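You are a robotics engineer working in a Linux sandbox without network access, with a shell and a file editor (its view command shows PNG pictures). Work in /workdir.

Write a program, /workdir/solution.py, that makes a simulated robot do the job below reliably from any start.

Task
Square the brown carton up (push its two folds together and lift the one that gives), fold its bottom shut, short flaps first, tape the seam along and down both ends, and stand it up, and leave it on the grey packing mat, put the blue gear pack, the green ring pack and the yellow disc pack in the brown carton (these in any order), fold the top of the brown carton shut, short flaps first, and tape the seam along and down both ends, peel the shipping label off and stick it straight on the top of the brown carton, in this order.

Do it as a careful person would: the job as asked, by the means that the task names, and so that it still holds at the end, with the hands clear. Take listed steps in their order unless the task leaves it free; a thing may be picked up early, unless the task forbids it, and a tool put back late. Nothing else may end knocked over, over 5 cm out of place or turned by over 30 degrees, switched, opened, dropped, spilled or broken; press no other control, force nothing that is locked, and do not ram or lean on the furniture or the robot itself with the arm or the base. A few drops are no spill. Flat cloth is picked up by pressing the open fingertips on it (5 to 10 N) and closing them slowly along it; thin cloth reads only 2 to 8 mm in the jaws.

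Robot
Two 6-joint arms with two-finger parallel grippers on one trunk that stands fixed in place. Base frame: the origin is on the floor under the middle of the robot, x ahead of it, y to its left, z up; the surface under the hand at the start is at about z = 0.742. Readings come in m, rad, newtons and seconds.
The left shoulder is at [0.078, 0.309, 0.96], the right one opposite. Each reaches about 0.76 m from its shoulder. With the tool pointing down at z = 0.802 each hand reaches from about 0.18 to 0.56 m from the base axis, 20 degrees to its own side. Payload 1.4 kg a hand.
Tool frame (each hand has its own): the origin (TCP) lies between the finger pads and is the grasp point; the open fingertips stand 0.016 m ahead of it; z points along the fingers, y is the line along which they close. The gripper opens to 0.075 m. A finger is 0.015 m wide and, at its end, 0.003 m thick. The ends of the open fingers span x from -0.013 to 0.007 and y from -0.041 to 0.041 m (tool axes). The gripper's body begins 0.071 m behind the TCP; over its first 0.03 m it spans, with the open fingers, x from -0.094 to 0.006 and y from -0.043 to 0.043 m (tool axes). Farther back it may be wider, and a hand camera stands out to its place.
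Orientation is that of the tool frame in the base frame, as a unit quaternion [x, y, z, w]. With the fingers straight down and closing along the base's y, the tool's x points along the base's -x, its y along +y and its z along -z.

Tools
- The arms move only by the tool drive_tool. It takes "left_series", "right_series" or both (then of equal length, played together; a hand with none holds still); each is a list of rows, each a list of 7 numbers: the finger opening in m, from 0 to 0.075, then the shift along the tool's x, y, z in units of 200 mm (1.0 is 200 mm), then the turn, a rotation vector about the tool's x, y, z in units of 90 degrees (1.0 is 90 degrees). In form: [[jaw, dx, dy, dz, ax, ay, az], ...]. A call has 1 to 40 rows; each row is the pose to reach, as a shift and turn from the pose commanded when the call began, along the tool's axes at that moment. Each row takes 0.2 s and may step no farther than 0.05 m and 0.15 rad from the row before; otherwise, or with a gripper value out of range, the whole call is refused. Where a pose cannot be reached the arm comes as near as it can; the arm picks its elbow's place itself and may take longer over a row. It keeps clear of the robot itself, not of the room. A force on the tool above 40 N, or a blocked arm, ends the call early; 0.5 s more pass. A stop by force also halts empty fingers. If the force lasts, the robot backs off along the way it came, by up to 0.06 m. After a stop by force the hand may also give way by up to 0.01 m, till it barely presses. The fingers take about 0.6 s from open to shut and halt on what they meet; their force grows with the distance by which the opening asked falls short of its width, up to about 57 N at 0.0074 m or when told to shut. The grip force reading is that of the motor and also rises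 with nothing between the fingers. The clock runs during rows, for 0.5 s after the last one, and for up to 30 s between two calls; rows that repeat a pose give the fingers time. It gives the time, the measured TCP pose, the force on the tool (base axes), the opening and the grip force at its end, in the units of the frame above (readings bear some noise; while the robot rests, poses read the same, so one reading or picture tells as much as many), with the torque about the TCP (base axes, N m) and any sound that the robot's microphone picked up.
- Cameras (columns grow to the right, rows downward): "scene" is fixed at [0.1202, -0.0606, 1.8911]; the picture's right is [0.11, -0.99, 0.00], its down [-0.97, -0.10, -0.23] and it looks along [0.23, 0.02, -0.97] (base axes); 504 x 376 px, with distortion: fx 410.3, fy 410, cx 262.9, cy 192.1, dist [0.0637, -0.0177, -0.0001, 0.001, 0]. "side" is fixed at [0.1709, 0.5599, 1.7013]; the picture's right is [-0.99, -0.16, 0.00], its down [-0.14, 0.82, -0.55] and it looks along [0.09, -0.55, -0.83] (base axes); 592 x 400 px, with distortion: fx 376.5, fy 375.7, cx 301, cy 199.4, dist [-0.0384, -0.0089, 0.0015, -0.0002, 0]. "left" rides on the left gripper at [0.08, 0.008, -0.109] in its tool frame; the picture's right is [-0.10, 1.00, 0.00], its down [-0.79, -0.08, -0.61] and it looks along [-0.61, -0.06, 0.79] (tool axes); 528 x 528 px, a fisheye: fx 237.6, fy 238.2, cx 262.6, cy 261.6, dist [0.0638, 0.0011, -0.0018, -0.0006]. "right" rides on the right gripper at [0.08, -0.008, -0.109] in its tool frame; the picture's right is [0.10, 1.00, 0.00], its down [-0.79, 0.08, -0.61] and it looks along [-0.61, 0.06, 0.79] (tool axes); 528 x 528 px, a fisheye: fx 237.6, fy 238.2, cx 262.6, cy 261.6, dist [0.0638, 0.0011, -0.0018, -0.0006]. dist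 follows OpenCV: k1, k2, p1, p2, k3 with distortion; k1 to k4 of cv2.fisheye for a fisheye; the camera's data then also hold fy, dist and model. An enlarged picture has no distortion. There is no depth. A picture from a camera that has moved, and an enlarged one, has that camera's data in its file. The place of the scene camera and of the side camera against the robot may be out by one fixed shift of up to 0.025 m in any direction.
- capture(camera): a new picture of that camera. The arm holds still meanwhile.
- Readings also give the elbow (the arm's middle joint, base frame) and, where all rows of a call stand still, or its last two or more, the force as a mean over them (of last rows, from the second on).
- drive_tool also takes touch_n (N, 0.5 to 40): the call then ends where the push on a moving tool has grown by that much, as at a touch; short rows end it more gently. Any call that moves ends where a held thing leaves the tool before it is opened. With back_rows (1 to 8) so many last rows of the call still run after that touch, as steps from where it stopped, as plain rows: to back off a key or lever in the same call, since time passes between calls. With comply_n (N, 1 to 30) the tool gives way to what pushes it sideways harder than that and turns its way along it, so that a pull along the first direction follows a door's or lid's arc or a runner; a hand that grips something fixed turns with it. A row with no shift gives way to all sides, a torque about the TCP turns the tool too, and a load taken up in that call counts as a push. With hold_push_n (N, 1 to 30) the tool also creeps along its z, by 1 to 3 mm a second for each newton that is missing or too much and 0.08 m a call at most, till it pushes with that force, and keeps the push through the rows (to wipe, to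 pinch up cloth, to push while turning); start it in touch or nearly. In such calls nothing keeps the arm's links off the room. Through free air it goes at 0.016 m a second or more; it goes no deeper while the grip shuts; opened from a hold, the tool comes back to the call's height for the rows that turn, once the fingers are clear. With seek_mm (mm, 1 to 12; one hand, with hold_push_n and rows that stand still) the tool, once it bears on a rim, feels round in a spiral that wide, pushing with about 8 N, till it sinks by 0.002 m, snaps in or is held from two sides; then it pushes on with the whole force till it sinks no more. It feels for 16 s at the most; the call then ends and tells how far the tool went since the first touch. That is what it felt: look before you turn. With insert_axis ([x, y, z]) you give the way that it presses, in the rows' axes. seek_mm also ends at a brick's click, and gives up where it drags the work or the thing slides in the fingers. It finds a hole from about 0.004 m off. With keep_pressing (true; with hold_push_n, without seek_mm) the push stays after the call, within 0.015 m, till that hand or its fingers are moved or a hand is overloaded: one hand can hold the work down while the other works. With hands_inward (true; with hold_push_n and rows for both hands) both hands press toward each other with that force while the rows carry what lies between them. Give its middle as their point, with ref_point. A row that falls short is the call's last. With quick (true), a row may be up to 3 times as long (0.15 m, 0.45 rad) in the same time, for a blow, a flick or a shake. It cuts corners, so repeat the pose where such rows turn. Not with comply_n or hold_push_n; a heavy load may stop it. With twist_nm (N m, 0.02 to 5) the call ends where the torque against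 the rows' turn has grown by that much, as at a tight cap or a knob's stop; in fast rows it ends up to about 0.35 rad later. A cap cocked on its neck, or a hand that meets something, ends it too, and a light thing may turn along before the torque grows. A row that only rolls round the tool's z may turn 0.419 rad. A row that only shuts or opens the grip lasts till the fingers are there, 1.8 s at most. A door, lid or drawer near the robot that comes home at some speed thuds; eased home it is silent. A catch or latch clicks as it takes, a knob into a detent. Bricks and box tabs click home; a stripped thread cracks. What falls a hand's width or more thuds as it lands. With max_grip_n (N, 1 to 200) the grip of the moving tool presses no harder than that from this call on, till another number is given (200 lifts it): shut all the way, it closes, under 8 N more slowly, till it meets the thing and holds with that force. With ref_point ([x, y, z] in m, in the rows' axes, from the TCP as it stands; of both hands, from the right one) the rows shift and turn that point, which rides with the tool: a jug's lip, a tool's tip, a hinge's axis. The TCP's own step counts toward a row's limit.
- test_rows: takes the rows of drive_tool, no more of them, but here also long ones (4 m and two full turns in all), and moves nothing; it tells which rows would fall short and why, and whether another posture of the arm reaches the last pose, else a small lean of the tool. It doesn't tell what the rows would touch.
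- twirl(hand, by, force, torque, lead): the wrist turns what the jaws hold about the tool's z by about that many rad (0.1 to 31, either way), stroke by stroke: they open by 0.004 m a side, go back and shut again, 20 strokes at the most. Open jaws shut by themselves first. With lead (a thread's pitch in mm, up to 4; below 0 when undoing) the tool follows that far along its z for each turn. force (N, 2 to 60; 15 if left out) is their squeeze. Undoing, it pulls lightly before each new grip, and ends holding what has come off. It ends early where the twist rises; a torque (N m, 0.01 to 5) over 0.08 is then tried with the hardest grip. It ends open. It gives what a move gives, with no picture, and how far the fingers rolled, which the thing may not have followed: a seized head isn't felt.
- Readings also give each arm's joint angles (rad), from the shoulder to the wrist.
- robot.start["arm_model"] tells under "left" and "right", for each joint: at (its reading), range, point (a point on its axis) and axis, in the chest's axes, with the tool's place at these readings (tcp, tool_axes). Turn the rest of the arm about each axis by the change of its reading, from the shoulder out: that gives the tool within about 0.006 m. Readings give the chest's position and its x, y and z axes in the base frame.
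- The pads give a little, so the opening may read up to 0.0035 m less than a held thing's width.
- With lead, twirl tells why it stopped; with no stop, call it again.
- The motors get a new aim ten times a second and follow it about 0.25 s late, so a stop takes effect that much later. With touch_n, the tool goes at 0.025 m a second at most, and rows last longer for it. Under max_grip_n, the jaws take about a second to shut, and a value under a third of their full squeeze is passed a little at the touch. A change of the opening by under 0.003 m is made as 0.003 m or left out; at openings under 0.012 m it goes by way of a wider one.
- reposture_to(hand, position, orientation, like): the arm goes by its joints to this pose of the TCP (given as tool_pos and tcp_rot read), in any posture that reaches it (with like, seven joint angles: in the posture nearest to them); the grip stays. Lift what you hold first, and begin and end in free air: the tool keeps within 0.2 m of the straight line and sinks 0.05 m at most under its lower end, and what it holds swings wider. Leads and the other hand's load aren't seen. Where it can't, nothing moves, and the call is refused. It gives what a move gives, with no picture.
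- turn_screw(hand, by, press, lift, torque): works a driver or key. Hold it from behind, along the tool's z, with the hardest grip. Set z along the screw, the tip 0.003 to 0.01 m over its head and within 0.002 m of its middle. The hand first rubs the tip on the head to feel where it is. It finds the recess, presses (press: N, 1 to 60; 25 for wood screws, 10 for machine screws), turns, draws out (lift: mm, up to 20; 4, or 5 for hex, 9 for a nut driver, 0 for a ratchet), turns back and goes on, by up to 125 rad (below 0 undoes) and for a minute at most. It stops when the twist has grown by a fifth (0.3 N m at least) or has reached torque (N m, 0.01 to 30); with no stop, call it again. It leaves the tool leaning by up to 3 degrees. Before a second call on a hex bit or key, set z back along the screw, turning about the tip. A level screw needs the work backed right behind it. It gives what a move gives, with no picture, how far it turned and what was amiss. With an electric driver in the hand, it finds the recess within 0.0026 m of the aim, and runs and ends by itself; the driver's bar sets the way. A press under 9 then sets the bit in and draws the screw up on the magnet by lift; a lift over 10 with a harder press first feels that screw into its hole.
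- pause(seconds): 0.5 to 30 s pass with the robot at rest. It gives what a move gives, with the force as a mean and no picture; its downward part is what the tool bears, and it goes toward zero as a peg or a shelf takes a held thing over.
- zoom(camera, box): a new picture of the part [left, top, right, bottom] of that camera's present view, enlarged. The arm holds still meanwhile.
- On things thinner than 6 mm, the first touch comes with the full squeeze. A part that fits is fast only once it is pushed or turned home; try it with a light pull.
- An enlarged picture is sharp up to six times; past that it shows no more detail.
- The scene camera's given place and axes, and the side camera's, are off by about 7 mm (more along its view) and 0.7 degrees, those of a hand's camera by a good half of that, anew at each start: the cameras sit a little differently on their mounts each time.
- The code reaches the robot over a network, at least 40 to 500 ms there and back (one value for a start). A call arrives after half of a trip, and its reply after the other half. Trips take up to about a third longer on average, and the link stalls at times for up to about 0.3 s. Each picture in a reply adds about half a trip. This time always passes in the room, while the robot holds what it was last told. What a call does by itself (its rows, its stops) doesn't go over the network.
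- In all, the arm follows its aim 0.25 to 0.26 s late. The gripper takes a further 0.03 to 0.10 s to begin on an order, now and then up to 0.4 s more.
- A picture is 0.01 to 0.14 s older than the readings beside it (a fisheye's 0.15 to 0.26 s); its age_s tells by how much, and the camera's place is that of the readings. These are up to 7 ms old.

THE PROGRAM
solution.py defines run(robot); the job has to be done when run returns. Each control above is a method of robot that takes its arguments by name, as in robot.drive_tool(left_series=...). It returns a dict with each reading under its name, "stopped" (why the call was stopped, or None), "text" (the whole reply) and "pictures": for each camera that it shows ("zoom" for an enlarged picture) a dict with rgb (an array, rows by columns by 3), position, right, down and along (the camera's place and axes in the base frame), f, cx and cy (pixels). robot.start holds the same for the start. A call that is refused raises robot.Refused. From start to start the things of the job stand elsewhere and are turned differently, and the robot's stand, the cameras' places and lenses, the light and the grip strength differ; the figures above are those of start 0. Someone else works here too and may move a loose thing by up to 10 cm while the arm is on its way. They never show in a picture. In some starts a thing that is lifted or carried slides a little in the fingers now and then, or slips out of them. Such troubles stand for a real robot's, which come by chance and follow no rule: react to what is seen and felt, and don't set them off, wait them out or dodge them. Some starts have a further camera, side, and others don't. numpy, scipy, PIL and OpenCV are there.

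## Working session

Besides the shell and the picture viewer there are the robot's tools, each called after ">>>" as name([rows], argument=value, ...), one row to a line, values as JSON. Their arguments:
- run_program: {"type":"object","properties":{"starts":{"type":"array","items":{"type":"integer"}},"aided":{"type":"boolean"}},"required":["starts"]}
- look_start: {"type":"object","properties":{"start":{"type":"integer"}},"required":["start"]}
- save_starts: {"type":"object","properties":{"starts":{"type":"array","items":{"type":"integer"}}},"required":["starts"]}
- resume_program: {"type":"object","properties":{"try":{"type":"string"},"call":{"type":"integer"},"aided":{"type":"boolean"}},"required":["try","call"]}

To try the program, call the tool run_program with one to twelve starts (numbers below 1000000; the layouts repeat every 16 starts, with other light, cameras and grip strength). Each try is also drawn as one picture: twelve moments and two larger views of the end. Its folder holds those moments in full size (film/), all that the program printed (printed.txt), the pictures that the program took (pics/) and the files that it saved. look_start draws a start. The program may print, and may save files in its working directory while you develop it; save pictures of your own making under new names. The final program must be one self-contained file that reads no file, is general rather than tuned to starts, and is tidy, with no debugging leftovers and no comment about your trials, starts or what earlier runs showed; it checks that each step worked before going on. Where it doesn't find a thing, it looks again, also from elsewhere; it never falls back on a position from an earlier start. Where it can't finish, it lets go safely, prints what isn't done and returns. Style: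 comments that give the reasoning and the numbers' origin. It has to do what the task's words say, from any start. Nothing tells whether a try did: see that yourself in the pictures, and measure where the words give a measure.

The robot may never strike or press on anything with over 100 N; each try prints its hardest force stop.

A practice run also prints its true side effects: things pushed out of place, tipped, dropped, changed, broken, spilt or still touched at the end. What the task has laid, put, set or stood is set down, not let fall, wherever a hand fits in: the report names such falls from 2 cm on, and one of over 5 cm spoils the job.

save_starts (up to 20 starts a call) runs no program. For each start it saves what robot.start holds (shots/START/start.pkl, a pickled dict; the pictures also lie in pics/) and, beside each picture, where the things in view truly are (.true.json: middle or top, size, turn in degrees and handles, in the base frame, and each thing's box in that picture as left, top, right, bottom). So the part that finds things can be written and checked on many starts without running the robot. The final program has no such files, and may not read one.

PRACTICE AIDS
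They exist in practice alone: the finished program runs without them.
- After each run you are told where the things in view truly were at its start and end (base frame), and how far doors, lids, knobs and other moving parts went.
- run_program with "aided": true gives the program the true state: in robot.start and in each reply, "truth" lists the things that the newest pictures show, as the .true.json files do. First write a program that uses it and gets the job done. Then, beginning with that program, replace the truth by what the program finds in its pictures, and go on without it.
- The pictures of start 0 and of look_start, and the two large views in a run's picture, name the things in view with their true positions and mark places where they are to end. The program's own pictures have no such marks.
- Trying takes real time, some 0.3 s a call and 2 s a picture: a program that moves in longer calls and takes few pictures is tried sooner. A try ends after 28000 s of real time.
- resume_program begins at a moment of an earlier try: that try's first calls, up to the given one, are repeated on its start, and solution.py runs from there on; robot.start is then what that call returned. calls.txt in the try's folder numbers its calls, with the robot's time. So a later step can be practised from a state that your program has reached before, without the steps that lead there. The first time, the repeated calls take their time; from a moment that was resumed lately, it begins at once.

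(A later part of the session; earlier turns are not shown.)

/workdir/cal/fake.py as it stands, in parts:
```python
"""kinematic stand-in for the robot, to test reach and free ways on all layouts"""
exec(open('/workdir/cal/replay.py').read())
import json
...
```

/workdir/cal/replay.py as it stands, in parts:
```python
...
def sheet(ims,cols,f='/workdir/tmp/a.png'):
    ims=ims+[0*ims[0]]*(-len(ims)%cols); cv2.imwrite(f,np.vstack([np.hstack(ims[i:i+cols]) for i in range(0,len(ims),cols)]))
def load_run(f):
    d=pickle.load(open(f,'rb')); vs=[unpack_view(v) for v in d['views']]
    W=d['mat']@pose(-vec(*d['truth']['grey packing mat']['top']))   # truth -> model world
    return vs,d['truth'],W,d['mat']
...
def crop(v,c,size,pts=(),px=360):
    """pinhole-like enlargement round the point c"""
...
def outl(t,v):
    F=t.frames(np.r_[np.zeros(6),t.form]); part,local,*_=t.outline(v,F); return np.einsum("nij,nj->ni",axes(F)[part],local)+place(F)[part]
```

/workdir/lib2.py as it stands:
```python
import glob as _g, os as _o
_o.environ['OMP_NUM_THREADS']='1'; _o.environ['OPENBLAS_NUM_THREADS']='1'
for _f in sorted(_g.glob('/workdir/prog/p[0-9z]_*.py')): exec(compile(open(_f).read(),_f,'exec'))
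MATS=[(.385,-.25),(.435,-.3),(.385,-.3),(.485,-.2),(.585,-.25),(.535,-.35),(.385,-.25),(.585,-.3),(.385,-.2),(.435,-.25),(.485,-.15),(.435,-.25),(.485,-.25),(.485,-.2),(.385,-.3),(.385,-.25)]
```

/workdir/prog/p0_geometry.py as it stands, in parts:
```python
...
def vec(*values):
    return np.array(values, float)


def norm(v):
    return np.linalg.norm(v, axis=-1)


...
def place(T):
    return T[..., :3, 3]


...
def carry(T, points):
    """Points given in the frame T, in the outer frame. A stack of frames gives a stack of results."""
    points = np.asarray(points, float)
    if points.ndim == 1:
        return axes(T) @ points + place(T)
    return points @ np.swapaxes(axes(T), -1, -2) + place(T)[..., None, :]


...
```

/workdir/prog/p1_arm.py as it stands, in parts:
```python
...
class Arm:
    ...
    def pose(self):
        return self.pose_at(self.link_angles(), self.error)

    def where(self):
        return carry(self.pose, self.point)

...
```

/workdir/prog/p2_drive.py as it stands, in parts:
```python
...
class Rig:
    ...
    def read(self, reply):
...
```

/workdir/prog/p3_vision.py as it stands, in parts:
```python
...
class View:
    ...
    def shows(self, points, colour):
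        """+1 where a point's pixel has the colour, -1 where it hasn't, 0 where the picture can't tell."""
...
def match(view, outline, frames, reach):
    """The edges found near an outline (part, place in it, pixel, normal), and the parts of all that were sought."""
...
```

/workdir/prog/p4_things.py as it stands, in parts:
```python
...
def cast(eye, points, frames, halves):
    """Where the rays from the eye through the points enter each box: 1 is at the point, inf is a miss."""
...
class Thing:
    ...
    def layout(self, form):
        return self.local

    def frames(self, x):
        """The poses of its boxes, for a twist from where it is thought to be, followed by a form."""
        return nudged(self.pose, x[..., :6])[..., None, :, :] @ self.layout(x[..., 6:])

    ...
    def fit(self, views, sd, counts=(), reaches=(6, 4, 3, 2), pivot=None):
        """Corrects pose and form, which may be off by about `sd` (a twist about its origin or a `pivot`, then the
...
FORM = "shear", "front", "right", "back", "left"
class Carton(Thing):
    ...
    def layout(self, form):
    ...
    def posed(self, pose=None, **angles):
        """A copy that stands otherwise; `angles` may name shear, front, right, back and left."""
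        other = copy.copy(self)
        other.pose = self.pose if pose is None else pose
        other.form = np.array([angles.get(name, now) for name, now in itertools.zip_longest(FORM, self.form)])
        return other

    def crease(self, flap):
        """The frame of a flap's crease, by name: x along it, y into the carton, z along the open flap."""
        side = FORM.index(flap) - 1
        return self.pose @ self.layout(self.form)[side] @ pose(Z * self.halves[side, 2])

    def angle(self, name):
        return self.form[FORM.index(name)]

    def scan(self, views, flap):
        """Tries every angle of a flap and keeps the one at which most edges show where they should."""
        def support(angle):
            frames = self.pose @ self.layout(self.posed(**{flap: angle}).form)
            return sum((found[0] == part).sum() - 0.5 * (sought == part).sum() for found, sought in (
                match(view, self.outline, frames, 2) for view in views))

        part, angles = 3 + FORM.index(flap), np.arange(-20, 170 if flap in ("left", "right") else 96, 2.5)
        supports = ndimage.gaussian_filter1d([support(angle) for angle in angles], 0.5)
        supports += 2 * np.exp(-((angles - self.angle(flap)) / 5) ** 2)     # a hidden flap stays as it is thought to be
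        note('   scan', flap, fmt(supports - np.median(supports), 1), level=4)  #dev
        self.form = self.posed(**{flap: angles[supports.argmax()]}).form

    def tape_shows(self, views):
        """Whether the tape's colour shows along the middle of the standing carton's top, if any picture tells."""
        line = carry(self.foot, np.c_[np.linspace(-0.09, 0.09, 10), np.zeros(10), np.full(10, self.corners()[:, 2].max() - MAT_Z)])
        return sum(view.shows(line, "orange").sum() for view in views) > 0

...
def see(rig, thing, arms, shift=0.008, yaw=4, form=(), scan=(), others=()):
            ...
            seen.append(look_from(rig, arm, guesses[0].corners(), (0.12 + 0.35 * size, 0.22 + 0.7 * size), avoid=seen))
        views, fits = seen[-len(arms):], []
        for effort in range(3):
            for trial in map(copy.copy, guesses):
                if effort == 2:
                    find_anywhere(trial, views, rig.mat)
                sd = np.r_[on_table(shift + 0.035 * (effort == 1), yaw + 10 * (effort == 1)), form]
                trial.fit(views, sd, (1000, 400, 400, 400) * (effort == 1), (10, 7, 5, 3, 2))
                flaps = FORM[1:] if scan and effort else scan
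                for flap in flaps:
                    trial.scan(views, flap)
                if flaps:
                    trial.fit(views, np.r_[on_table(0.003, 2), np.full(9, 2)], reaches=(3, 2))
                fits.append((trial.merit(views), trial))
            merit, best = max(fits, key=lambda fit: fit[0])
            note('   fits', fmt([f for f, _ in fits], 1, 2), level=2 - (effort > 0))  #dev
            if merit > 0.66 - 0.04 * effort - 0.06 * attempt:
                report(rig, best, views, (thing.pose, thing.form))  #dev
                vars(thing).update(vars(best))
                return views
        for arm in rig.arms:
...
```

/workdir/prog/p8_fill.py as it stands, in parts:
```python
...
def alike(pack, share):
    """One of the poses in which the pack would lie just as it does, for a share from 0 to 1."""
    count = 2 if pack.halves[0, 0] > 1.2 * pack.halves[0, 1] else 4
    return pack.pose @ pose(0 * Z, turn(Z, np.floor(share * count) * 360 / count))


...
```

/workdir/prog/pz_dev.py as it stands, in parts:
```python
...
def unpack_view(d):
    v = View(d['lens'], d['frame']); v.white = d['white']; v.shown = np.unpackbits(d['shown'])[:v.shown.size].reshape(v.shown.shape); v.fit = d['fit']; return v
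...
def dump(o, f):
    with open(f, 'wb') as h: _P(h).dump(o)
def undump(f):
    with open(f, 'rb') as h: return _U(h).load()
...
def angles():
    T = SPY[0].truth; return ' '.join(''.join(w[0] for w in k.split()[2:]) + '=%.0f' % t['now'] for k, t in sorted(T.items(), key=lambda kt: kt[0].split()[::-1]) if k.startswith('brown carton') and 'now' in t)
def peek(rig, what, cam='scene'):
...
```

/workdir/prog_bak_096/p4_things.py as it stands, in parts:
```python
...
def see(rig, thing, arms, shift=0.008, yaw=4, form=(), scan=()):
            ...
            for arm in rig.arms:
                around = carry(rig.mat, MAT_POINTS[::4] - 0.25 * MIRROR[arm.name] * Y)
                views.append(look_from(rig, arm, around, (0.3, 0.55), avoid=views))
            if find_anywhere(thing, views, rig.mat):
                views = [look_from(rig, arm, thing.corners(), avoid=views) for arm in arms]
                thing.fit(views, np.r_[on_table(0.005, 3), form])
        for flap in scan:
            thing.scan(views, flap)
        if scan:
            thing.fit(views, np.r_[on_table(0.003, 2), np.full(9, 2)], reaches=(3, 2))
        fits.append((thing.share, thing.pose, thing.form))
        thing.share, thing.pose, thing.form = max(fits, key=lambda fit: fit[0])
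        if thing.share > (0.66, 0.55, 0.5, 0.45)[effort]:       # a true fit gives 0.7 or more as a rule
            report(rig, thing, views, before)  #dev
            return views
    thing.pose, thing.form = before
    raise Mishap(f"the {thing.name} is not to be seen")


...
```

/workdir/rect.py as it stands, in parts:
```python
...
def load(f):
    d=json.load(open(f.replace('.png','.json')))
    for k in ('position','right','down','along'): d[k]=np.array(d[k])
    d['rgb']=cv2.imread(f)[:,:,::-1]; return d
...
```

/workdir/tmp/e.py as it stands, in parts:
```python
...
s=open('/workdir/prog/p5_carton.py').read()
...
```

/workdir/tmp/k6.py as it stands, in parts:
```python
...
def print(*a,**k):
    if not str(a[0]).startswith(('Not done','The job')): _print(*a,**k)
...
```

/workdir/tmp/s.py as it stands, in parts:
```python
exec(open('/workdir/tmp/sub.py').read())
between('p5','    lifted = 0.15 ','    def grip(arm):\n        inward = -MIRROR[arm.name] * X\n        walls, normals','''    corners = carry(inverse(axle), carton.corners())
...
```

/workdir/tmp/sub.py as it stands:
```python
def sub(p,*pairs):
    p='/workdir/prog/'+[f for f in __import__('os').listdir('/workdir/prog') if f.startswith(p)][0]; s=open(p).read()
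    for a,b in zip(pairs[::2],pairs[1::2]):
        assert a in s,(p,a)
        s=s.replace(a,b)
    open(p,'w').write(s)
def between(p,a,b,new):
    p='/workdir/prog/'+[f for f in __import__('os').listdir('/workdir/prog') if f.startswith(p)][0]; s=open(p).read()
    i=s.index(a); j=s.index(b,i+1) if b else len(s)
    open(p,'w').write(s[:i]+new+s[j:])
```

```bash
cd /workdir && cat > tmp/e1.py <<'E'
exec(open('/workdir/cal/replay.py').read())
SPY[0]=None
import sys
out=[]
fs=sorted(glob.glob('/workdir/runs/10[24]_start*/look_*.pkl'))
for f in fs[int(sys.argv[1])::2]:
    d=undump(f); c=d['thing']
    if c.name!='carton' or not c.standing or not d['views']: continue
    T=d['truth']; W=d['mat']@pose(-vec(*T['grey packing mat']['top']))
    fl=[t for k,t in T.items() if k.startswith('brown carton') and k.endswith('flap')]
    tr=[]
    for name in FORM[1:]:
        p=place(c.crease(name)); t=min(fl,key=lambda t:norm(carry(W,vec(*t['pivot']))-p)); tr.append(t['now'] if norm(carry(W,vec(*t['pivot']))-p)<.02 else np.nan)
    if np.isnan(tr).any(): continue
    views=[unpack_view(v) for v in d['views']]
    bel=c.form[1:5].copy()
    c=c.posed(**dict(zip(FORM[1:],tr)))
    for k,flap in enumerate(FORM[1:]):
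        if flap in('left','right') and max(tr[0],tr[2])>55: continue
        part, angles = 3 + FORM.index(flap), np.arange(-20, 170 if flap in ("left", "right") else 96, 2.5)
        forms=np.array([c.posed(**{flap:a}).form for a in angles]); frames=c.pose@c.layout(forms)
        ed=[]
        for F in frames:
            m=[match(v,c.outline,F,2) for v in views]
            ed.append([sum((a[0]==part).sum() for a,b in m),sum((b==part).sum() for a,b in m)])
        rng=np.random.default_rng(0)
        pts=np.vstack(carry(frames[:,part],rng.uniform(-1,1,(12,3))*c.halves[part])) if 0 else np.vstack([carry(F,rng.uniform(-1,1,(12,3))*c.halves[part]) for F in frames[:,part]])
        a=np.zeros((3,len(angles)))
        for v in views:
            eye=place(v.frame); rest=cast(eye,pts,np.delete(frames[0],part,0),np.delete(c.halves,part,0)).min(0)
            own=cast(eye,pts,frames[:,part],np.tile(c.halves[part],(len(angles),1)))
            sh=np.maximum(v.shows(pts,'card'),v.shows(pts,'orange'))
            front=own<rest
            a+=[(front*np.isinf(rest)*np.maximum(sh,0)).sum(1),(front*np.isinf(rest)*np.minimum(sh,0)).sum(1),(front*np.isfinite(rest)*np.minimum(sh,0)).sum(1)]
        out.append((f,flap,tr[k],bel[k],angles,np.array(ed).T,a*76/len(angles),c.form[5]>45))
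pickle.dump(out,open('/workdir/tmp/scan%s.pkl'%sys.argv[1],'wb'))
E
time (python3 tmp/e1.py 0 & python3 tmp/e1.py 1; wait)
```

```text
real	1m36.974s
user	3m5.587s
sys	0m2.064s
```

```bash
cd /workdir && cat > tmp/e2.py <<'E'
import pickle,numpy as np
from scipy import ndimage
D=pickle.load(open('tmp/scan0.pkl','rb'))+pickle.load(open('tmp/scan1.pkl','rb'))
print(len(D))
def ev(wp,wn,wo,miss=.5,sm=.5,show=False):
    bad=0;n=0;L=[]
    for f,flap,tr,bel,ang,ed,a,full in D:
        s=ndimage.gaussian_filter1d(ed[0]-miss*ed[1],sm)+wp*a[0]+wn*a[1]+wo*a[2]
        e=ang[s.argmax()]-tr
        if abs(e)>6:
            bad+=1; L.append('%s %s tr %.0f est %.0f bel %.0f margin %.1f %s'%(f[14:-4],flap,tr,tr+e,bel,s.max()-s[np.abs(ang-tr)<4].max(),'full'*full))
    if show: print('\n'.join(sorted(L)))
    return bad
print('base',ev(0,0,0))
for wp in (0,.03,.1,.2):
    print(wp,[ev(wp,wn,wo) for wn in (0,.03,.1,.3) for wo in (0,.05)])
print([ev(.05,.1,0,m) for m in (.2,.3,.4,.5,.6,.7)])
ev(.05,.1,0,show=True)
E
python3 tmp/e2.py
```

```text
914Traceback (most recent call last):
  File "/workdir/tmp/e2.py", line 14, in <module>
    print('base',ev(0,0,0))
                 ~~^^^^^^^
  File "/workdir/tmp/e2.py", line 11, in ev
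    bad+=1; L.append('%s %s tr %.0f est %.0f bel %.0f margin %.1f %s'%(f[14:-4],flap,tr,tr+e,bel,s.max()-s[np.abs(ang-tr)<4].max(),'full'*full))
                                                                                                                                   ~~~~~~^~~~~
TypeError: can't multiply sequence by non-int of type 'numpy.bool'
```

```bash
cd /workdir && sed -i "s/'full'\*full/'full'*int(full)/" tmp/e2.py && python3 tmp/e2.py
```

```text
914
base 150
0 [150, 149, 146, 144, 153, 149, 170, 166]
0.03 [126, 123, 121, 121, 120, 120, 127, 128]
0.1 [127, 124, 124, 117, 116, 115, 112, 111]
0.2 [132, 126, 130, 124, 122, 119, 115, 111]
[171, 141, 125, 118, 108, 104]
102_start17/look_180 right tr 103 est 45 bel 103 margin 1.4 
102_start17/look_275 back tr 49 est 78 bel 76 margin 10.3 
102_start17/look_275 left tr 95 est 168 bel 95 margin 2.7 
102_start17/look_315 back tr 51 est 95 bel 80 margin 21.3 
102_start17/look_315 left tr 95 est 88 bel 95 margin 0.6 
102_start17/look_315 right tr 103 est 168 bel 103 margin 2.4 
102_start17/look_497 left tr 1 est 42 bel 1 margin 13.0 full
102_start17/look_587 left tr 1 est 40 bel 1 margin 12.8 full
102_start17/look_730 left tr 102 est 168 bel 102 margin 6.6 full
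102_start17/look_744 right tr 103 est 168 bel 102 margin 4.6 full
102_start17/look_837 back tr 91 est 65 bel 90 margin 9.6 full
102_start17/look_854 back tr 91 est 65 bel 90 margin 3.6 full
102_start17/look_880 back tr 90 est 72 bel 90 margin 9.3 full
102_start17/look_882 back tr 90 est 70 bel 90 margin 9.9 full
102_start20/look_304 right tr 102 est 95 bel 98 margin 0.4 
102_start20/look_317 left tr 101 est 122 bel 112 margin 0.8 
102_start20/look_424 right tr 100 est 148 bel 99 margin 0.2 
102_start20/look_486 back tr 53 est 90 bel 54 margin 2.9 
102_start20/look_539 back tr 49 est 80 bel 89 margin 5.8 
102_start20/look_552 back tr 54 est 82 bel 89 margin 8.7 
102_start20/look_601 back tr 53 est 65 bel 68 margin 6.7 
102_start20/look_601 right tr 100 est 138 bel 84 margin 7.5 
102_start20/look_614 back tr 53 est 85 bel 69 margin 28.5 
102_start21/look_295 right tr 100 est 130 bel 99 margin 3.8 
102_start21/look_309 right tr 100 est 168 bel 99 margin 2.9 
102_start21/look_382 back tr 53 est 85 bel 88 margin 0.4 
102_start21/look_382 right tr 100 est 82 bel 83 margin 0.8 
102_start21/look_395 left tr 96 est 120 bel 98 margin 0.7 
102_start21/look_395 right tr 100 est 138 bel 83 margin 2.8 
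102_start21/look_408 back tr 53 est 95 bel 89 margin 10.5 
102_start21/look_408 right tr 100 est 145 bel 83 margin 6.6 
102_start22/look_219 left tr 134 est 168 bel 116 margin 2.6 
102_start22/look_272 left tr 104 est 160 bel 115 margin 0.4 
102_start22/look_368 back tr 90 est 78 bel 90 margin 3.0 
102_start34/look_237 left tr 102 est 150 bel 122 margin 2.2 
102_start34/look_237 right tr 102 est 90 bel 90 margin 0.8 
102_start34/look_265 right tr 101 est 168 bel 90 margin 2.1 
102_start34/look_338 right tr 101 est 162 bel 90 margin 0.2 
102_start34/look_421 back tr 91 est 70 bel 91 margin 13.6 
102_start34/look_497 back tr 90 est 35 bel 89 margin 0.1 
102_start34/look_527 back tr 90 est 75 bel 89 margin 2.4 
102_start39/look_1067 right tr 99 est 168 bel 97 margin 2.0 full
102_start39/look_1229 right tr 99 est 132 bel 97 margin 1.3 full
102_start39/look_224 left tr 110 est 148 bel 115 margin 5.7 
102_start39/look_286 left tr 93 est 125 bel 92 margin 1.6 
102_start39/look_410 back tr 88 est 95 bel 89 margin 0.9 
102_start39/look_481 right tr 1 est 38 bel -0 margin 10.0 full
102_start39/look_663 right tr 1 est 40 bel -0 margin 7.3 full
102_start39/look_694 right tr 1 est 40 bel 1 margin 3.7 full
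102_start39/look_737 left tr 97 est 168 bel 97 margin 4.1 full
102_start39/look_769 left tr 96 est 165 bel 96 margin 0.5 full
102_start39/look_791 left tr 96 est 160 bel 96 margin 0.1 full
102_start39/look_813 left tr 96 est 168 bel 94 margin 1.3 full
102_start39/look_919 left tr 96 est 168 bel 96 margin 4.9 full
102_start39/look_962 right tr 99 est 168 bel 98 margin 3.0 full
102_start43/look_127 left tr 161 est 152 bel 61 margin 0.3 
104_start16/look_248 left tr 99 est 140 bel 98 margin 1.0 
104_start16/look_344 back tr 90 est 65 bel 67 margin 12.7 
104_start20/look_136 right tr 1 est 12 bel 1 margin 13.0 
104_start20/look_202 right tr 1 est 12 bel 4 margin 0.3 
104_start20/look_292 right tr 1 est 28 bel 2 margin 3.5 
104_start20/look_365 right tr 1 est 10 bel 2 margin 0.4 
104_start20/look_378 left tr 99 est 148 bel 106 margin 2.2 
104_start21/look_255 left tr 103 est 168 bel 102 margin 0.6 
104_start21/look_255 right tr 101 est 135 bel 98 margin 8.1 
104_start21/look_323 left tr 102 est 68 bel 102 margin 0.7 
104_start21/look_323 right tr 101 est 85 bel 98 margin 0.4 
104_start21/look_350 right tr 101 est 60 bel 99 margin 0.6 
104_start21/look_434 left tr 102 est 165 bel 101 margin 1.3 
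104_start21/look_434 right tr 101 est 165 bel 99 margin 7.0 
104_start21/look_506 back tr 54 est 90 bel 91 margin 10.9 
104_start21/look_506 right tr 100 est 140 bel 98 margin 1.4 
104_start21/look_527 left tr 102 est 152 bel 100 margin 3.5 
104_start21/look_527 right tr 100 est 82 bel 98 margin 0.3 
104_start21/look_540 back tr 54 est 80 bel 91 margin 7.5 
104_start21/look_540 right tr 100 est 168 bel 98 margin 2.8 
104_start21/look_613 right tr 100 est 80 bel 99 margin 1.4 
104_start22/look_221 left tr 100 est 160 bel 108 margin 0.2 
104_start22/look_249 right tr 100 est 138 bel 99 margin 2.9 
104_start22/look_332 back tr 91 est 70 bel 70 margin 6.7 
104_start25/look_169 left tr 100 est 168 bel 168 margin 6.8 
104_start25/look_259 left tr 100 est 125 bel 169 margin 2.1 
104_start25/look_303 left tr 100 est 158 bel 169 margin 0.9 
104_start25/look_303 right tr 102 est 75 bel 100 margin 0.1 
104_start25/look_316 left tr 100 est 125 bel 169 margin 2.4 
104_start31/look_168 right tr -0 est 152 bel 150 margin 3.0 
104_start31/look_189 back tr -1 est -8 bel -2 margin 2.9 
104_start31/look_189 left tr 102 est 168 bel 118 margin 3.6 
104_start33/look_234 left tr 100 est 165 bel 99 margin 3.1 
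104_start33/look_252 right tr 102 est 168 bel 162 margin 1.7 
104_start33/look_279 left tr 99 est 168 bel 99 margin 1.2 
104_start33/look_340 left tr 99 est 158 bel 100 margin 7.6 
104_start33/look_340 right tr 102 est 150 bel 101 margin 3.2 
104_start33/look_430 back tr 91 est 75 bel 74 margin 8.6 
104_start34/look_204 left tr 110 est 92 bel 94 margin 8.6 
104_start34/look_259 left tr 100 est 152 bel 99 margin 3.7 
104_start34/look_383 front tr 87 est 78 bel 78 margin 11.3 
104_start39/look_274 right tr 98 est 150 bel 97 margin 5.5 
104_start39/look_368 left tr 94 est 160 bel 93 margin 1.4 
104_start39/look_368 right tr 98 est 135 bel 96 margin 7.9 
104_start39/look_423 right tr 98 est 148 bel 96 margin 0.7 
104_start39/look_450 left tr 94 est 65 bel 97 margin 0.6 
104_start39/look_450 right tr 98 est 142 bel 101 margin 4.5 
104_start39/look_536 back tr 90 est 75 bel 73 margin 7.8 
104_start40/look_233 right tr 102 est 165 bel 101 margin 1.6 
104_start40/look_286 back tr 45 est 72 bel 92 margin 10.5 
104_start40/look_286 right tr 101 est 162 bel 167 margin 3.0 
104_start40/look_307 right tr 101 est 158 bel 167 margin 3.1 
104_start40/look_392 right tr 101 est 168 bel 94 margin 1.6 
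104_start40/look_406 right tr 101 est 168 bel 94 margin 2.3 
104_start40/look_508 left tr 97 est 132 bel 97 margin 2.0 
104_start40/look_521 right tr 101 est 132 bel 100 margin 2.4 
104_start43/look_206 left tr 99 est 160 bel 160 margin 1.3 
104_start43/look_291 left tr 98 est 135 bel 161 margin 4.3 
104_start43/look_291 right tr 96 est 168 bel 93 margin 1.4 
104_start43/look_331 left tr 98 est 155 bel 161 margin 3.6 
104_start46/look_299 back tr 55 est 85 bel 83 margin 20.7 
104_start46/look_312 back tr 54 est 90 bel 84 margin 25.5 
```

```bash
cd /workdir && cat > tmp/e3.py <<'E'
exec(open('/workdir/cal/replay.py').read())
SPY[0]=None
ims=[]
for f in sys.argv[1:]:
    d=undump('/workdir/runs/'+f+'.pkl'); c=d['thing']
    for v in map(unpack_view,d['views']):
        ims.append(crop(v,place(c.pose)+.04*Z,.42,[(outl(c,v),(0,0,255))],px=330))
sheet(ims,4)
E
python3 tmp/e3.py 104_start31/look_168 104_start46/look_312 104_start16/look_344 104_start25/look_169 102_start17/look_497 104_start40/look_286
```

```text
(no output)
```

View /workdir/tmp/a.png

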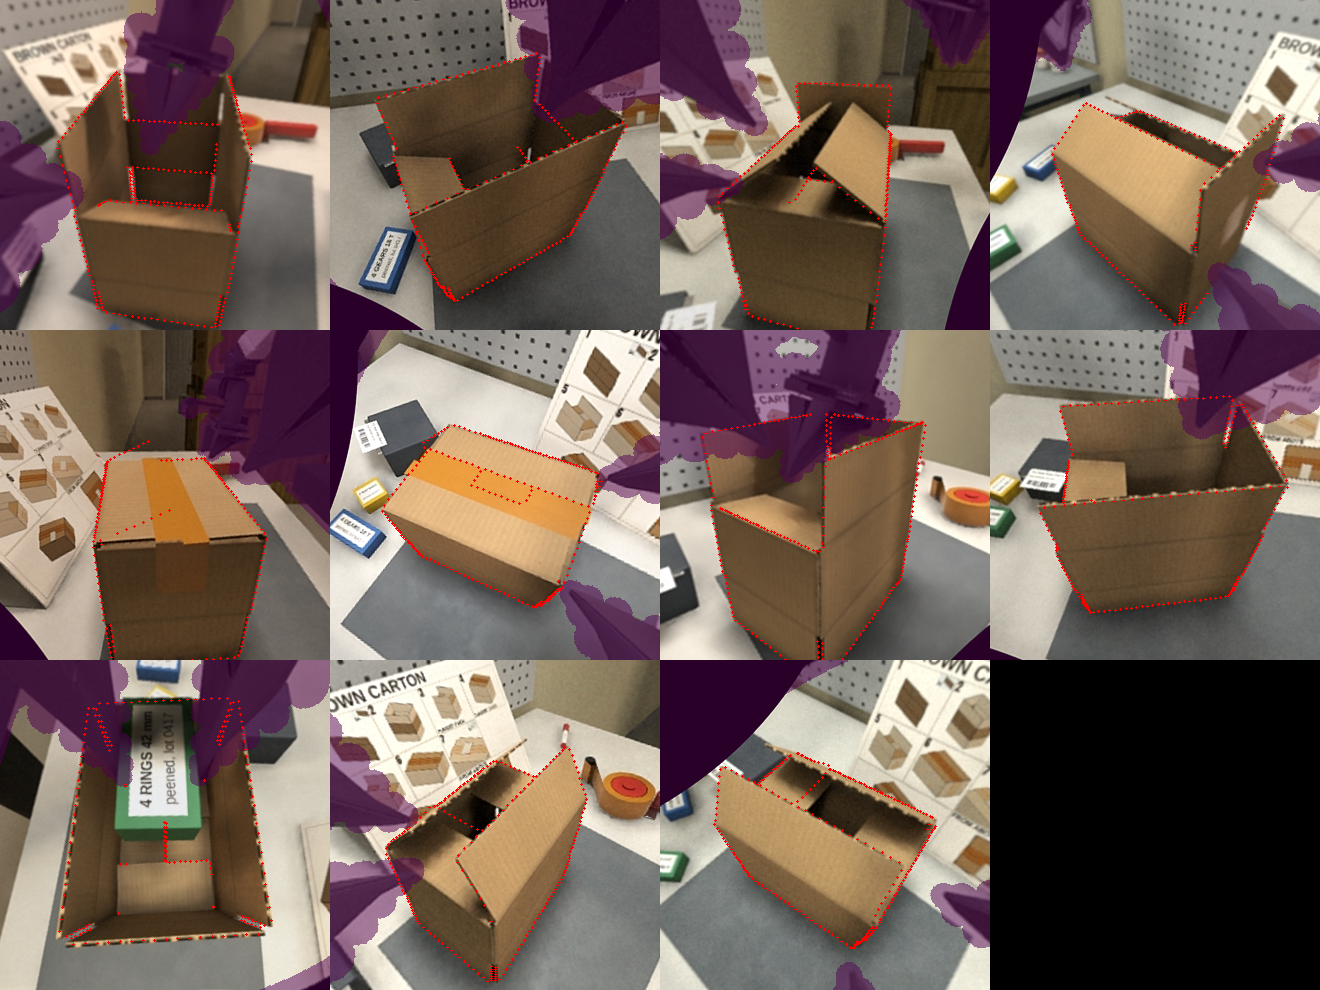

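```bash
cd /workdir && cat > tmp/e2.py <<'E'
import pickle,numpy as np
from scipy import ndimage
D=pickle.load(open('tmp/scan0.pkl','rb'))+pickle.load(open('tmp/scan1.pkl','rb'))
np.set_printoptions(precision=0,suppress=True,linewidth=200)
def S(d,wp,wn,miss): f,flap,tr,bel,ang,ed,a,full=d; return ndimage.gaussian_filter1d(ed[0]-miss*ed[1],.5)+wp*a[0]+wn*a[1]
near=lambda s,ang,x:s[np.abs(ang-x)<4].max()
longs={}
for d in D:
    if d[1] in('front','back'): longs.setdefault(d[0],[]).append(d)
for wp,wn,miss in ((0,0,.5),(.05,.1,.5),(.1,.3,.5),(.2,.3,.5),(.1,.3,.7),(.2,.5,.7)):
    fa,up,down,dfa=[],[],[],[]
    for d in D:
        if d[1] in('front','back') or max(x[2] for x in longs[d[0]])>20: continue
        s,ang,tr=S(d,wp,wn,miss),d[4],d[2]
        if d[7] and tr<10 and d[5][1].max()<45: continue
        if tr<10: up.append(near(s,ang,tr)-max(near(s,ang,88),s[ang>85].max()))
        if 85<tr<112: down.append(near(s,ang,tr)-s[ang<70].max())
    t50,t90,l0,l40=[],[],[],[]
    for f,(a,b) in longs.items():
        s=S(a,wp,wn,miss)+S(b,wp,wn,miss); ang=a[4]
        sm=ndimage.maximum_filter1d(S(a,wp,wn,miss),3)+ndimage.maximum_filter1d(S(b,wp,wn,miss),3)
        if min(a[2],b[2])>85: t90.append(near(sm,ang,90)-sm[ang<78].max())
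        if 44<min(a[2],b[2]) and max(a[2],b[2])<60: t50.append(near(sm,ang,(a[2]+b[2])/2)-sm[ang>65].max())
        for x in a,b:
            s=S(x,wp,wn,miss)
            if x[2]<8: l0.append(near(s,ang,x[2])-s[ang>25].max())
            if 34<x[2]<44: l40.append(near(s,ang,x[2])-s[(ang<25)|(ang>60)].max())
    print(wp,wn,miss)
    for n,x in (('short up',up),('short down',down),('tied 50',t50),('tied 90',t90),('long 0',l0),('long 40',l40)): print('   ',n,len(x),np.sort(x)[:8],np.median(x).round())
E
python3 tmp/e2.py
```

```text
0 0 0.5
    short up 120 [-12. -11. -10.  -7.  -6.  -5.  -5.  -3.] 12.0
    short down 67 [0. 1. 2. 4. 4. 5. 5. 5.] 13.0
    tied 50 22 [13. 17. 18. 23. 27. 33. 33. 34.] 41.0
    tied 90 40 [-8.  1.  2.  3.  4.  7.  8. 12.] 24.0
    long 0 248 [-2. -1.  2.  3.  5.  6.  7.  8.] 25.0
    long 40 96 [-4. -3.  2.  4.  4.  7.  7.  8.] 26.0
0.05 0.1 0.5
    short up 120 [-3. -2.  1.  4.  5.  7.  7.  7.] 25.0
    short down 67 [-1.  0.  1.  2.  5.  5.  5.  5.] 16.0
    tied 50 22 [18. 18. 23. 30. 31. 34. 40. 40.] 46.0
    tied 90 40 [-3.  3.  4.  8. 10. 12. 15. 16.] 28.0
    long 0 248 [ 1.  2.  5.  7.  7. 11. 14. 14.] 37.0
    long 40 96 [ 7. 13. 13. 13. 14. 15. 15. 16.] 38.0
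0.1 0.3 0.5
    short up 120 [ 3.  5.  5. 10. 14. 14. 15. 15.] 38.0
    short down 67 [-3.  1.  1.  2.  5.  5.  5.  5.] 17.0
    tied 50 22 [17. 17. 27. 34. 35. 38. 43. 47.] 52.0
    tied 90 40 [ 6.  8.  8. 12. 15. 16. 22. 23.] 39.0
    long 0 248 [ 4.  6.  6. 12. 14. 14. 17. 18.] 47.0
    long 40 96 [ 2.  6. 10. 11. 16. 16. 17. 19.] 47.0
0.2 0.3 0.5
    short up 120 [10. 22. 23. 23. 26. 29. 33. 33.] 67.0
    short down 67 [-23.   1.   1.   2.   5.   5.   5.   5.] 16.0
    tied 50 22 [18. 22. 32. 37. 49. 50. 52. 54.] 65.0
    tied 90 40 [ 5.  7.  7. 10. 13. 13. 21. 22.] 37.0
    long 0 248 [-4.  6.  7. 19. 20. 21. 22. 22.] 61.0
    long 40 96 [24. 26. 27. 31. 31. 32. 32. 36.] 65.0
0.1 0.3 0.7
    short up 120 [ 0.  2.  6.  6.  8. 12. 13. 13.] 33.0
    short down 67 [-4.  1.  5.  5.  6.  7.  8.  8.] 18.0
    tied 50 22 [11. 12. 20. 23. 28. 31. 33. 35.] 46.0
    tied 90 40 [18. 20. 20. 25. 27. 37. 42. 43.] 58.0
    long 0 248 [-1.  5.  6.  8.  8.  9. 11. 11.] 44.0
    long 40 96 [-0.  7. 11. 13. 17. 19. 20. 21.] 47.0
0.2 0.5 0.7
    short up 120 [ 5. 20. 20. 21. 22. 22. 23. 30.] 60.0
    short down 67 [-16.   1.   5.   5.   7.   7.   8.   8.] 19.0
    tied 50 22 [14. 14. 29. 37. 37. 47. 47. 50.] 62.0
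    tied 90 40 [22. 23. 23. 29. 29. 42. 46. 46.] 63.0
    long 0 248 [ 1.  7. 13. 13. 13. 14. 15. 16.] 61.0
    long 40 96 [11. 12. 21. 23. 26. 27. 30. 31.] 63.0
```

```bash
cd /workdir && python3 - <<'E'
exec(open('/workdir/tmp/sub.py').read())
between('p4','    def scan(self, views, flap):','    def tape_shows','''    def evidence(self, views, flap, angles):
        """How well each angle of a flap explains the pictures: by the edges that show where they should, and by the
        card's colour where no other part lies behind. The weights were fitted to some 900 pictured flaps."""
        part = 3 + FORM.index(flap)
        frames = self.pose @ self.layout(np.array([self.posed(**{flap: angle}).form for angle in angles]))
        edges = [sum((found[0] == part).sum() - 0.6 * (sought == part).sum() for found, sought in (
            match(view, self.outline, state, 2) for view in views)) for state in frames]
        rng, total = np.random.default_rng(0), ndimage.gaussian_filter1d(edges, 0.5)
        points = np.vstack([carry(frame, rng.uniform(-1, 1, (12, 3)) * self.halves[part]) for frame in frames[:, part]])
        for view in views:
            eye, shown = place(view.frame), np.maximum(*(view.shows(points, colour) for colour in ("card", "orange")))
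            alone = np.isinf(np.delete(cast(eye, points, frames[0], self.halves), part, 0).min(0))
            hit = np.isfinite(cast(eye, points, frames[:, part], self.halves[[part] * len(angles)]))
            total += hit @ (alone * shown * np.where(shown > 0, 10, 27)) / len(angles)
        return total

    def scan(self, views, flaps, trust):
        """Tries every angle of these flaps, which stand about alike. A hidden one stays as it is thought to be."""
        angles = np.arange(-20, 170 if flaps[0] in ("left", "right") else 96, 2.5)
        scores = [self.evidence(views, flap, angles) - 4 * (angles > 115)
                  + trust * np.exp(-((angles - self.angle(flap)) / 8) ** 2) for flap in flaps]
        apart = np.abs(angles - angles[ndimage.maximum_filter1d(scores, 5).sum(0).argmax()]) > 6
        self.form = self.posed(**{flap: angles[(score - 1e3 * apart).argmax()] for flap, score in zip(flaps, scores)}).form

''')
sub('p4','''                flaps = FORM[1:] if scan and effort else scan
                for flap in flaps:
                    trial.scan(views, flap)
                if flaps:
                    trial.fit(''','''                if scan:
                    trial.scan(views, scan, 4)
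                    for flap in [flap for flap in FORM[1:] if effort and flap not in scan]:
                        trial.scan(views, [flap], 15)
                    trial.fit(''')
E
for s in 16 20 21 22 25 31 33 34 39 40 43 46; do echo "-- $s: $(grep -E '^==|Trouble' runs/104_start$s/log.txt | sed -E "s/Trouble with the step '[^']*': /!/; s/^== .* at call ([0-9]+).*/\1/" | cut -c1-46 | uniq | head -22 | tr '\n' ' ')"; done
```

```text
-- 16: 27 64 86 100 167 234 248 262 348 
-- 20: 27 44 78 100 114 !the left flap is caught. 365 429 443 457 564 
-- 21: 27 49 68 90 104 185 227 241 255 !a move was cut short (stopped in row 1 (left  !the gun is caught. !the right hand finds no free way. !the gun is caught. !the right hand finds no free way. !the gun is caught. !the right hand finds no free way. 
-- 22: 27 62 83 97 166 221 235 249 336 
-- 25: 27 47 !spoilt. 95 109 169 231 245 259 !a move was cut short (stopped in row 21 (righ !the right hand has no room to move the gun. 
-- 31: 29 47 76 90 168 !the carton is no longer where it was. 215 229 !the gun is caught. !a move was cut short (stopped in row 4 (right !the right hand has no room to move the gun. !the gun is not to be seen. !the right hand has no room to move the gun. !the gun is not to be seen. !the right hand has no room to move the gun. !the gun is not to be seen. !the right hand has no room to move the gun. !the gun is not to be seen. 
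-- 33: 27 48 !spoilt. 117 131 195 234 !a move was cut short (stopped in row 17 (left 252 279 !the gun is caught. 434 
-- 34: 29 51 70 115 129 204 259 273 287 477 
-- 39: 27 47 68 91 104 184 246 260 274 !the tape doesn't take. 540 
-- 40: 27 47 68 82 151 205 219 233 !the tape doesn't take. !a move was cut short (stopped in row 2 (left  !the tape doesn't take. 606 
-- 43: 31 !the blue pack wasn't caught. 67 87 !spoilt. 158 172 206 263 277 291 !a move was cut short (stopped in row 1 (right 416 
-- 46: 27 67 88 102 180 !the carton is no longer where it was. 219 233 !the gun is caught. !a move was cut short (stopped in row 6 (right !the gun is caught. !a move was cut short (stopped in row 37 (righ !the right hand has no room to move the gun. !the gun is not to be seen. 
```

```bash
cd /workdir && sed -n 1,311p prog/p1_arm.py | grep -n "" | sed -n '75,215p' | cut -d: -f2-
```

```text
def beads(start, end, count, radius):
    """A row of spheres (x, y, z, radius)."""
    return np.c_[np.linspace(start, end, count), np.full(count, radius)]


def camera_place(name):
    return vec(0.08, -MIRROR[name] * 0.008, -0.109)


def hand_spheres(name, gap):
    """The hand in its tool frame, measured in pictures: two tapering fingers, their carriages, the rail, the
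    motor and the camera on its stalk."""
    finger = np.vstack([beads((0.005, 0.002, 0.006), (0.007, 0.002, -0.05), 5, 0.002),
                        beads((-0.015, 0.002, 0.004), (-0.09, 0.002, -0.05), 6, 0.002),
                        beads((0.004, 0.006, 0.003), (0.006, 0.033, -0.05), 5, 0.002),
                        beads((-0.015, 0.006, 0.003), (-0.06, 0.033, -0.05), 5, 0.002),
                        beads((0.004, 0.002, 0.014), (-0.006, 0.002, 0.014), 2, 0.002),
                        beads((0, 0.026, -0.062), (-0.092, 0.026, -0.062), 5, 0.012)]) + vec(0, gap / 2, 0, 0)
    rail = [beads((-0.002, y, -0.08), (-0.086, y, -0.08), 4, 0.012) for y in (-0.033, 0, 0.033)]
    return np.vstack([finger, finger * vec(1, -1, 1, 1), *rail,
                      beads((-0.044, 0, -0.115), (-0.044, 0, -0.175), 3, 0.033),
                      beads((0, 0, -0.12), (0.06, 0, -0.115), 4, 0.009), np.r_[camera_place(name), 0.018]])


HAND_SPHERES = len(hand_spheres("left", 0))
ARM_SPHERES = HAND_SPHERES + 13     # with those of the links; those of a load follow


def leading(R, direction):
    """The corner of the shut fingertips that lies foremost in a direction, in the tool's frame."""
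    corners = np.array([(x, y, TIP[2]) for x in (-0.008, 0.005) for y in (-0.003, 0.003)])
    return corners[np.argmax((np.asarray(direction)[..., None, :] @ R @ corners.T)[..., 0, :], -1)]


def gripping(R, direction):
    """Whether the shut fingertips hold on card when they press that way. They do with their outer side, and
    slide with their end or their narrow edges."""
    return np.abs(R[..., 1] @ direction) > 0.68


def rise_of(R, points):
    """How far points of the tool lie above the lowest corner of its shut fingertips."""
    return (R @ (points - leading(R, -Z))[..., None])[..., 2, 0]


def carry_spheres(T, spheres):
    centres = carry(T, spheres[:, :3])
    return np.concatenate([centres, np.broadcast_to(spheres[:, 3:], centres.shape[:-1] + (1,))], -1)


class Arm:
    """One arm: what it reads, what it was told, and the model that links both to where the hand truly is."""

    def __init__(self, name):
        self.name = name
        self.error, self.error_cov = ERROR_MEAN, np.diag(ERROR_SD ** 2)
        self.reading = self.q = self.gap = self.force = None
        self.command = None                     # the pose that the robot was last told, as it reads poses
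        self.aim = None                         # the true pose that was meant by it
        self.in_step = False                    # False after a stop, when the command is only roughly known
        self.idle = False                       # True while it only stands where its last task has left it
        self.jaw = OPEN
        self.tints = []                         # the colour cast of its camera, picture by picture
        self.lean = np.zeros(6)                 # -1..1: on which side of its dead band each joint trails
        self.push, self.point = np.zeros(3), TIP    # the force that the tool is to exert, and where
        self.held, self.load = None, np.eye(4)      # the thing that it carries, and its pose in the tool's frame
        self.source = None                          # where that thing lay, and the opening with which it was taken

    @property
    def weight(self):
        return 9.81 * self.held.mass if self.held else 0

    def base(self, error=None):
        error = self.error if error is None else error
        return nudged(pose(ARM_BASE[self.name]), error[6:12]) @ pose(-ARM_BASE[self.name])

    def set_error(self, error):
        """With a new model, the standing command means another pose."""
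        meant = self.joints(self.aim)[0] - self.error[:6]
        self.error, self.aim = error, self.pose_at(meant, error)

    def torques(self, q, push):
        """Joint torques from the arm's own weight (link masses estimated), and from the load and the push."""
        T, joint_axes, pivots = chain(self.name, q)

        def of(point, force, joints=6):
            return (np.cross(point - pivots, force) * joint_axes).sum(1) * (np.arange(6) < joints)

        links = [((pivots[j] + pivots[j + 1]) / 2, mass, j + 1) for j, mass in ((1, 1.2), (2, 0.9), (3, 0.45))]
        links += [(pivots[4], 0.35, 5), (carry(T, (-0.035, 0, -0.1)), 0.75, 6)]
        own = sum(of(centre, -9.81 * mass * Z, joints) for centre, mass, joints in links)
        return own, of(place(T @ self.load), -self.weight * Z) + of(carry(T, self.point), -push)

    def link_angles(self):
        """The links' angles by the readings, but for the joint offsets."""
        return self.q - PLAY * self.lean + GIVE * sum(self.torques(self.q, self.push))

    def pose_at(self, link_angles, error):
        return self.base(error) @ chain(self.name, link_angles + error[:6])[0]

    @property
    def pose(self):
        return self.pose_at(self.link_angles(), self.error)

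    def where(self):
        return carry(self.pose, self.point)

    def lag(self):
        return carry(self.aim, self.point) - self.where()

    def joints(self, T):
        """True joint angles for true tool poses, and the room (rad) that is left to the nearest limit."""
        q, slack = solve(self.name, inverse(self.base()) @ T)
        read = q - self.error[:6]
        return q, np.minimum(np.minimum(read - JOINT_LOW, JOINT_HIGH - read).min(-1), slack)

    def tool(self, q):
        return self.base() @ chain(self.name, q)[0]

    def spheres(self, q, gap=None):
        """The arm, the hand and its load as spheres, for true joint angles."""
        T, joint_axes, pivots = chain(self.name, q)
        shoulder, elbow, upper, lower = (pivots[..., j, :] for j in (1, 2, 3, 4))
        out = -MIRROR[self.name] * joint_axes[..., 4, :]
        along = unit(upper - elbow)
        raised = elbow + 0.058 * unit(np.cross(along, joint_axes[..., 1, :])) + 0.014 * along
        # Round the elbow, the radii are those by which the robot keeps its arms apart (probed with test_rows).
        rows = [(lower + out * 0.04, lower + out * 0.075, (0.034, 0.034)), (upper, upper + out * 0.06, (0.036, 0.036)),
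                (raised, upper, (0.04, 0.064, 0.042, 0.038, 0.038, 0.038)),
                ((shoulder + elbow) / 2, elbow, (0.046, 0.051, 0.059))]
        links = np.stack([np.concatenate([a + (b - a) * k / (len(radii) - 1), 0 * a[..., :1] + radius], -1)
                          for a, b, radii in rows for k, radius in enumerate(radii)], -2)
        hand = carry_spheres(T, hand_spheres(self.name, self.jaw if gap is None else gap))
        load = [carry_spheres(T @ self.load, self.held.spheres)] if self.held else []
        spheres = np.concatenate([hand, links, *load], -2)
        spheres[..., :3] = spheres[..., :3] @ axes(self.base()).T + place(self.base())
        return spheres

    def body(self):
```

```bash
cd /workdir && sed -n '215,240p' prog/p1_arm.py; for s in 16 21 20; do echo "-- $s"; awk '/== stand it/{p=1} /== fold the left|Trouble/{if(p&&n++==0)exit} p' runs/104_start$s/log.txt | grep -E "^    t |plan|watch" | cut -c1-150; done
```

```text
    def body(self):
        return self.spheres(self.joints(self.aim)[0])

    def bearable(self, push, most=20):
        """The push, cut down to `most` N and to what turns the command 0.27 rad off the soft arm's pose. Not far
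        beyond that, the robot takes the arm for blocked."""
        q = self.joints(self.aim)[0]
        pushes = np.outer(np.linspace(1, 0.3, 15), push * min(1, most / (norm(push) + 1e-9)))
        return next((push for push in pushes if norm(self.torques(q, push)[1] / STIFFNESS @ chain(self.name, q)[1]) < 0.27),
                    pushes[-1])

    def command_for(self, q, push, before):
        """The command that brings the links to q with the tool exerting `push`: it leads the joints by their
        dead band, on the side toward which they go, and by their load over their stiffness."""
        self.lean = np.clip(self.lean + (q - before) / 0.002, -1, 1)
        own, load = self.torques(q, push)
        motor = q - self.error[:6] + PLAY * self.lean - GIVE * (own + load)
        band = DEAD_BAND + DEAD_BAND_PER_LOAD * np.abs(own + load)
        told = np.clip(motor + band * self.lean - DROOP * own - load / STIFFNESS, JOINT_LOW + 0.01, JOINT_HIGH - 0.01)
        told[2] = max(told[2], 0.3)     # short of the stretched arm, which the robot calls out of reach
        return chain(self.name, told)[0]


# ---------------------------------------------------------------------------------------------------------
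# Keeping clear. Obstacles are boxes (pose, half sizes), by name.
# ---------------------------------------------------------------------------------------------------------
-- 16
   watch 112 l[1 -3 2][-2 2 -0] r[3 -7 1][2 -1 3] bbf=1 fbf=-0 lbf=0 rbf=2 btf=0 ftf=0 ltf=1 rtf=-0 bw=90 lw=90 rw=90
    t 138 0 r[2 -6 -1]F[-2 0 -9] l[0 -1 0]F[0 0 0] [365 -180 868] -84 t90 bbf=1 fbf=-0 lbf=4 rbf=2 rw=90
    t 142 1 r[-2 4 0]F[-1 -2 -8] l[0 -1 1]F[0 0 0] 
    t 143 2 r[-1 0 1]F[-1 -2 -7] l[1 -1 1]F[0 0 0] 
    t 144 3 r[-1 -6 -3]F[-1 -2 -7] l[1 -1 1]F[0 0 0] 
    t 147 4 r[-3 1 -6]F[1 -1 -5] l[1 -1 1]F[0 0 0] [362 -181 868] -84 t90 bbf=1 fbf=-0 lbf=55 rbf=1 rw=90
    t 149 5 r[3 4 -2]F[1 -2 -5] l[1 -1 1]F[0 0 0] 
    t 150 6 r[2 2 -0]F[-0 -2 -5] l[1 -1 1]F[0 0 0] 
    t 151 7 r[1 2 -1]F[-0 -1 -5] l[1 -1 2]F[0 0 0] 
    t 153 8 r[1 1 3]F[-1 0 -5] l[1 -1 2]F[0 0 0] [361 -181 868] -84 t90 bbf=1 fbf=-0 lbf=107 rbf=1 rw=90
    t 154 9 r[1 2 3]F[-1 1 -5] l[1 -1 2]F[0 0 0] 
    t 155 10 r[-1 0 0]F[-1 1 -5] l[1 -1 2]F[0 0 0] 
    t 159 11 r[1 5 -8]F[0 5 -1] l[1 -1 2]F[0 0 0] 
    t 161 12 r[4 2 -1]F[-0 6 1] l[3 3 -0]F[0 0 0] [375 -183 868] -76 t90 bbf=1 fbf=-0 lbf=172 rbf=1 rw=89
-- 21
   watch 116 l[-1 -3 2][-2 4 -0] r[-1 -2 -2][4 -1 0] bbf=1 fbf=-1 lbf=0 rbf=-0 btf=1 ftf=0 ltf=1 rtf=-0 bw=87 lw=93 rw=93
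    t 144 0 r[0 -7 -1]F[-0 0 -8] l[-0 -0 -2]F[0 0 0] [358 -259 866] -84 t89 bbf=1 fbf=-1 lbf=5 rbf=1 rw=88
    t 148 1 r[-0 3 1]F[0 -2 -8] l[-0 -1 -1]F[0 0 0] 
    t 149 2 r[1 -2 0]F[0 -2 -7] l[-0 -1 -1]F[0 0 0] 
    t 150 3 r[0 -4 -1]F[-0 -2 -7] l[0 -1 -1]F[0 0 0] 
    t 154 4 r[-2 -2 -7]F[2 -0 -4] l[0 -1 -0]F[0 0 0] [360 -280 866] -83 t89 bbf=1 fbf=-1 lbf=52 rbf=1 rw=88
    t 159 5 r[-1 4 -3]F[-1 -4 -5] l[1 -1 1]F[0 0 0] 
    t 160 6 r[-3 2 2]F[-1 -3 -5] l[1 -2 1]F[0 0 0] 
    t 161 7 r[-2 1 -0]F[-1 -3 -5] l[1 -2 1]F[0 0 0] 
    t 164 8 r[-2 1 3]F[0 -2 -6] l[1 -2 2]F[0 0 0] [361 -280 866] -84 t89 bbf=0 fbf=-1 lbf=120 rbf=1 rw=88
    t 170 9 r[0 1 -7]F[2 5 -2] l[1 -2 2]F[0 0 0] 
    t 173 10 r[-3 6 -2]F[-2 4 -2] l[2 -1 2]F[0 0 0] 
    t 175 11 r[-2 6 -4]F[1 5 -1] l[2 -1 2]F[0 0 0] 
    t 179 12 r[4 -1 -2]F[-2 5 -1] l[5 2 0]F[0 0 0] [357 -259 866] -82 t89 bbf=0 fbf=-1 lbf=172 rbf=1 rw=89
-- 20
   watch 126 l[3 -1 -1][-2 2 0] r[0 -3 -1][4 1 1] bbf=0 fbf=1 lbf=1 rbf=2 btf=1 ftf=-0 ltf=0 rtf=-0 bw=88 lw=92 rw=92
    t 146 0 r[0 -7 -2]F[1 -3 -6] l[0 -0 0]F[0 0 0] [358 -168 867] -83 t89 bbf=0 fbf=1 lbf=2 rbf=1 rw=91
    t 147 1 r[-1 -1 -1]F[0 -2 -5] l[0 -0 0]F[0 0 0] 
    t 149 2 r[-1 4 3]F[1 -2 -5] l[1 -1 0]F[0 0 0] 
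    t 150 3 r[2 -4 2]F[1 -3 -5] l[1 -1 0]F[0 0 0] 
    t 153 4 r[-0 -5 -1]F[0 -1 -5] l[1 -1 0]F[0 0 0] [360 -177 866] -83 t89 bbf=-1 fbf=1 lbf=52 rbf=1 rw=91
    t 155 5 r[-5 1 -1]F[1 -0 -6] l[1 -1 0]F[0 0 0] 
    t 162 6 r[-1 -13 -8]F[-1 -6 -6] l[1 -2 0]F[0 0 0] 
    t 164 7 r[-1 -5 1]F[0 2 -5] l[1 -2 0]F[0 0 0] 
    t 172 8 r[5 4 12]F[1 -5 -12] l[1 -2 0]F[0 0 0] [394 -227 875] -72 t90 bbf=-2 fbf=1 lbf=68 rbf=1 rw=91
    t 179 9 r[3 6 21]F[-2 -3 -12] l[2 -2 1]F[0 0 0] 
```

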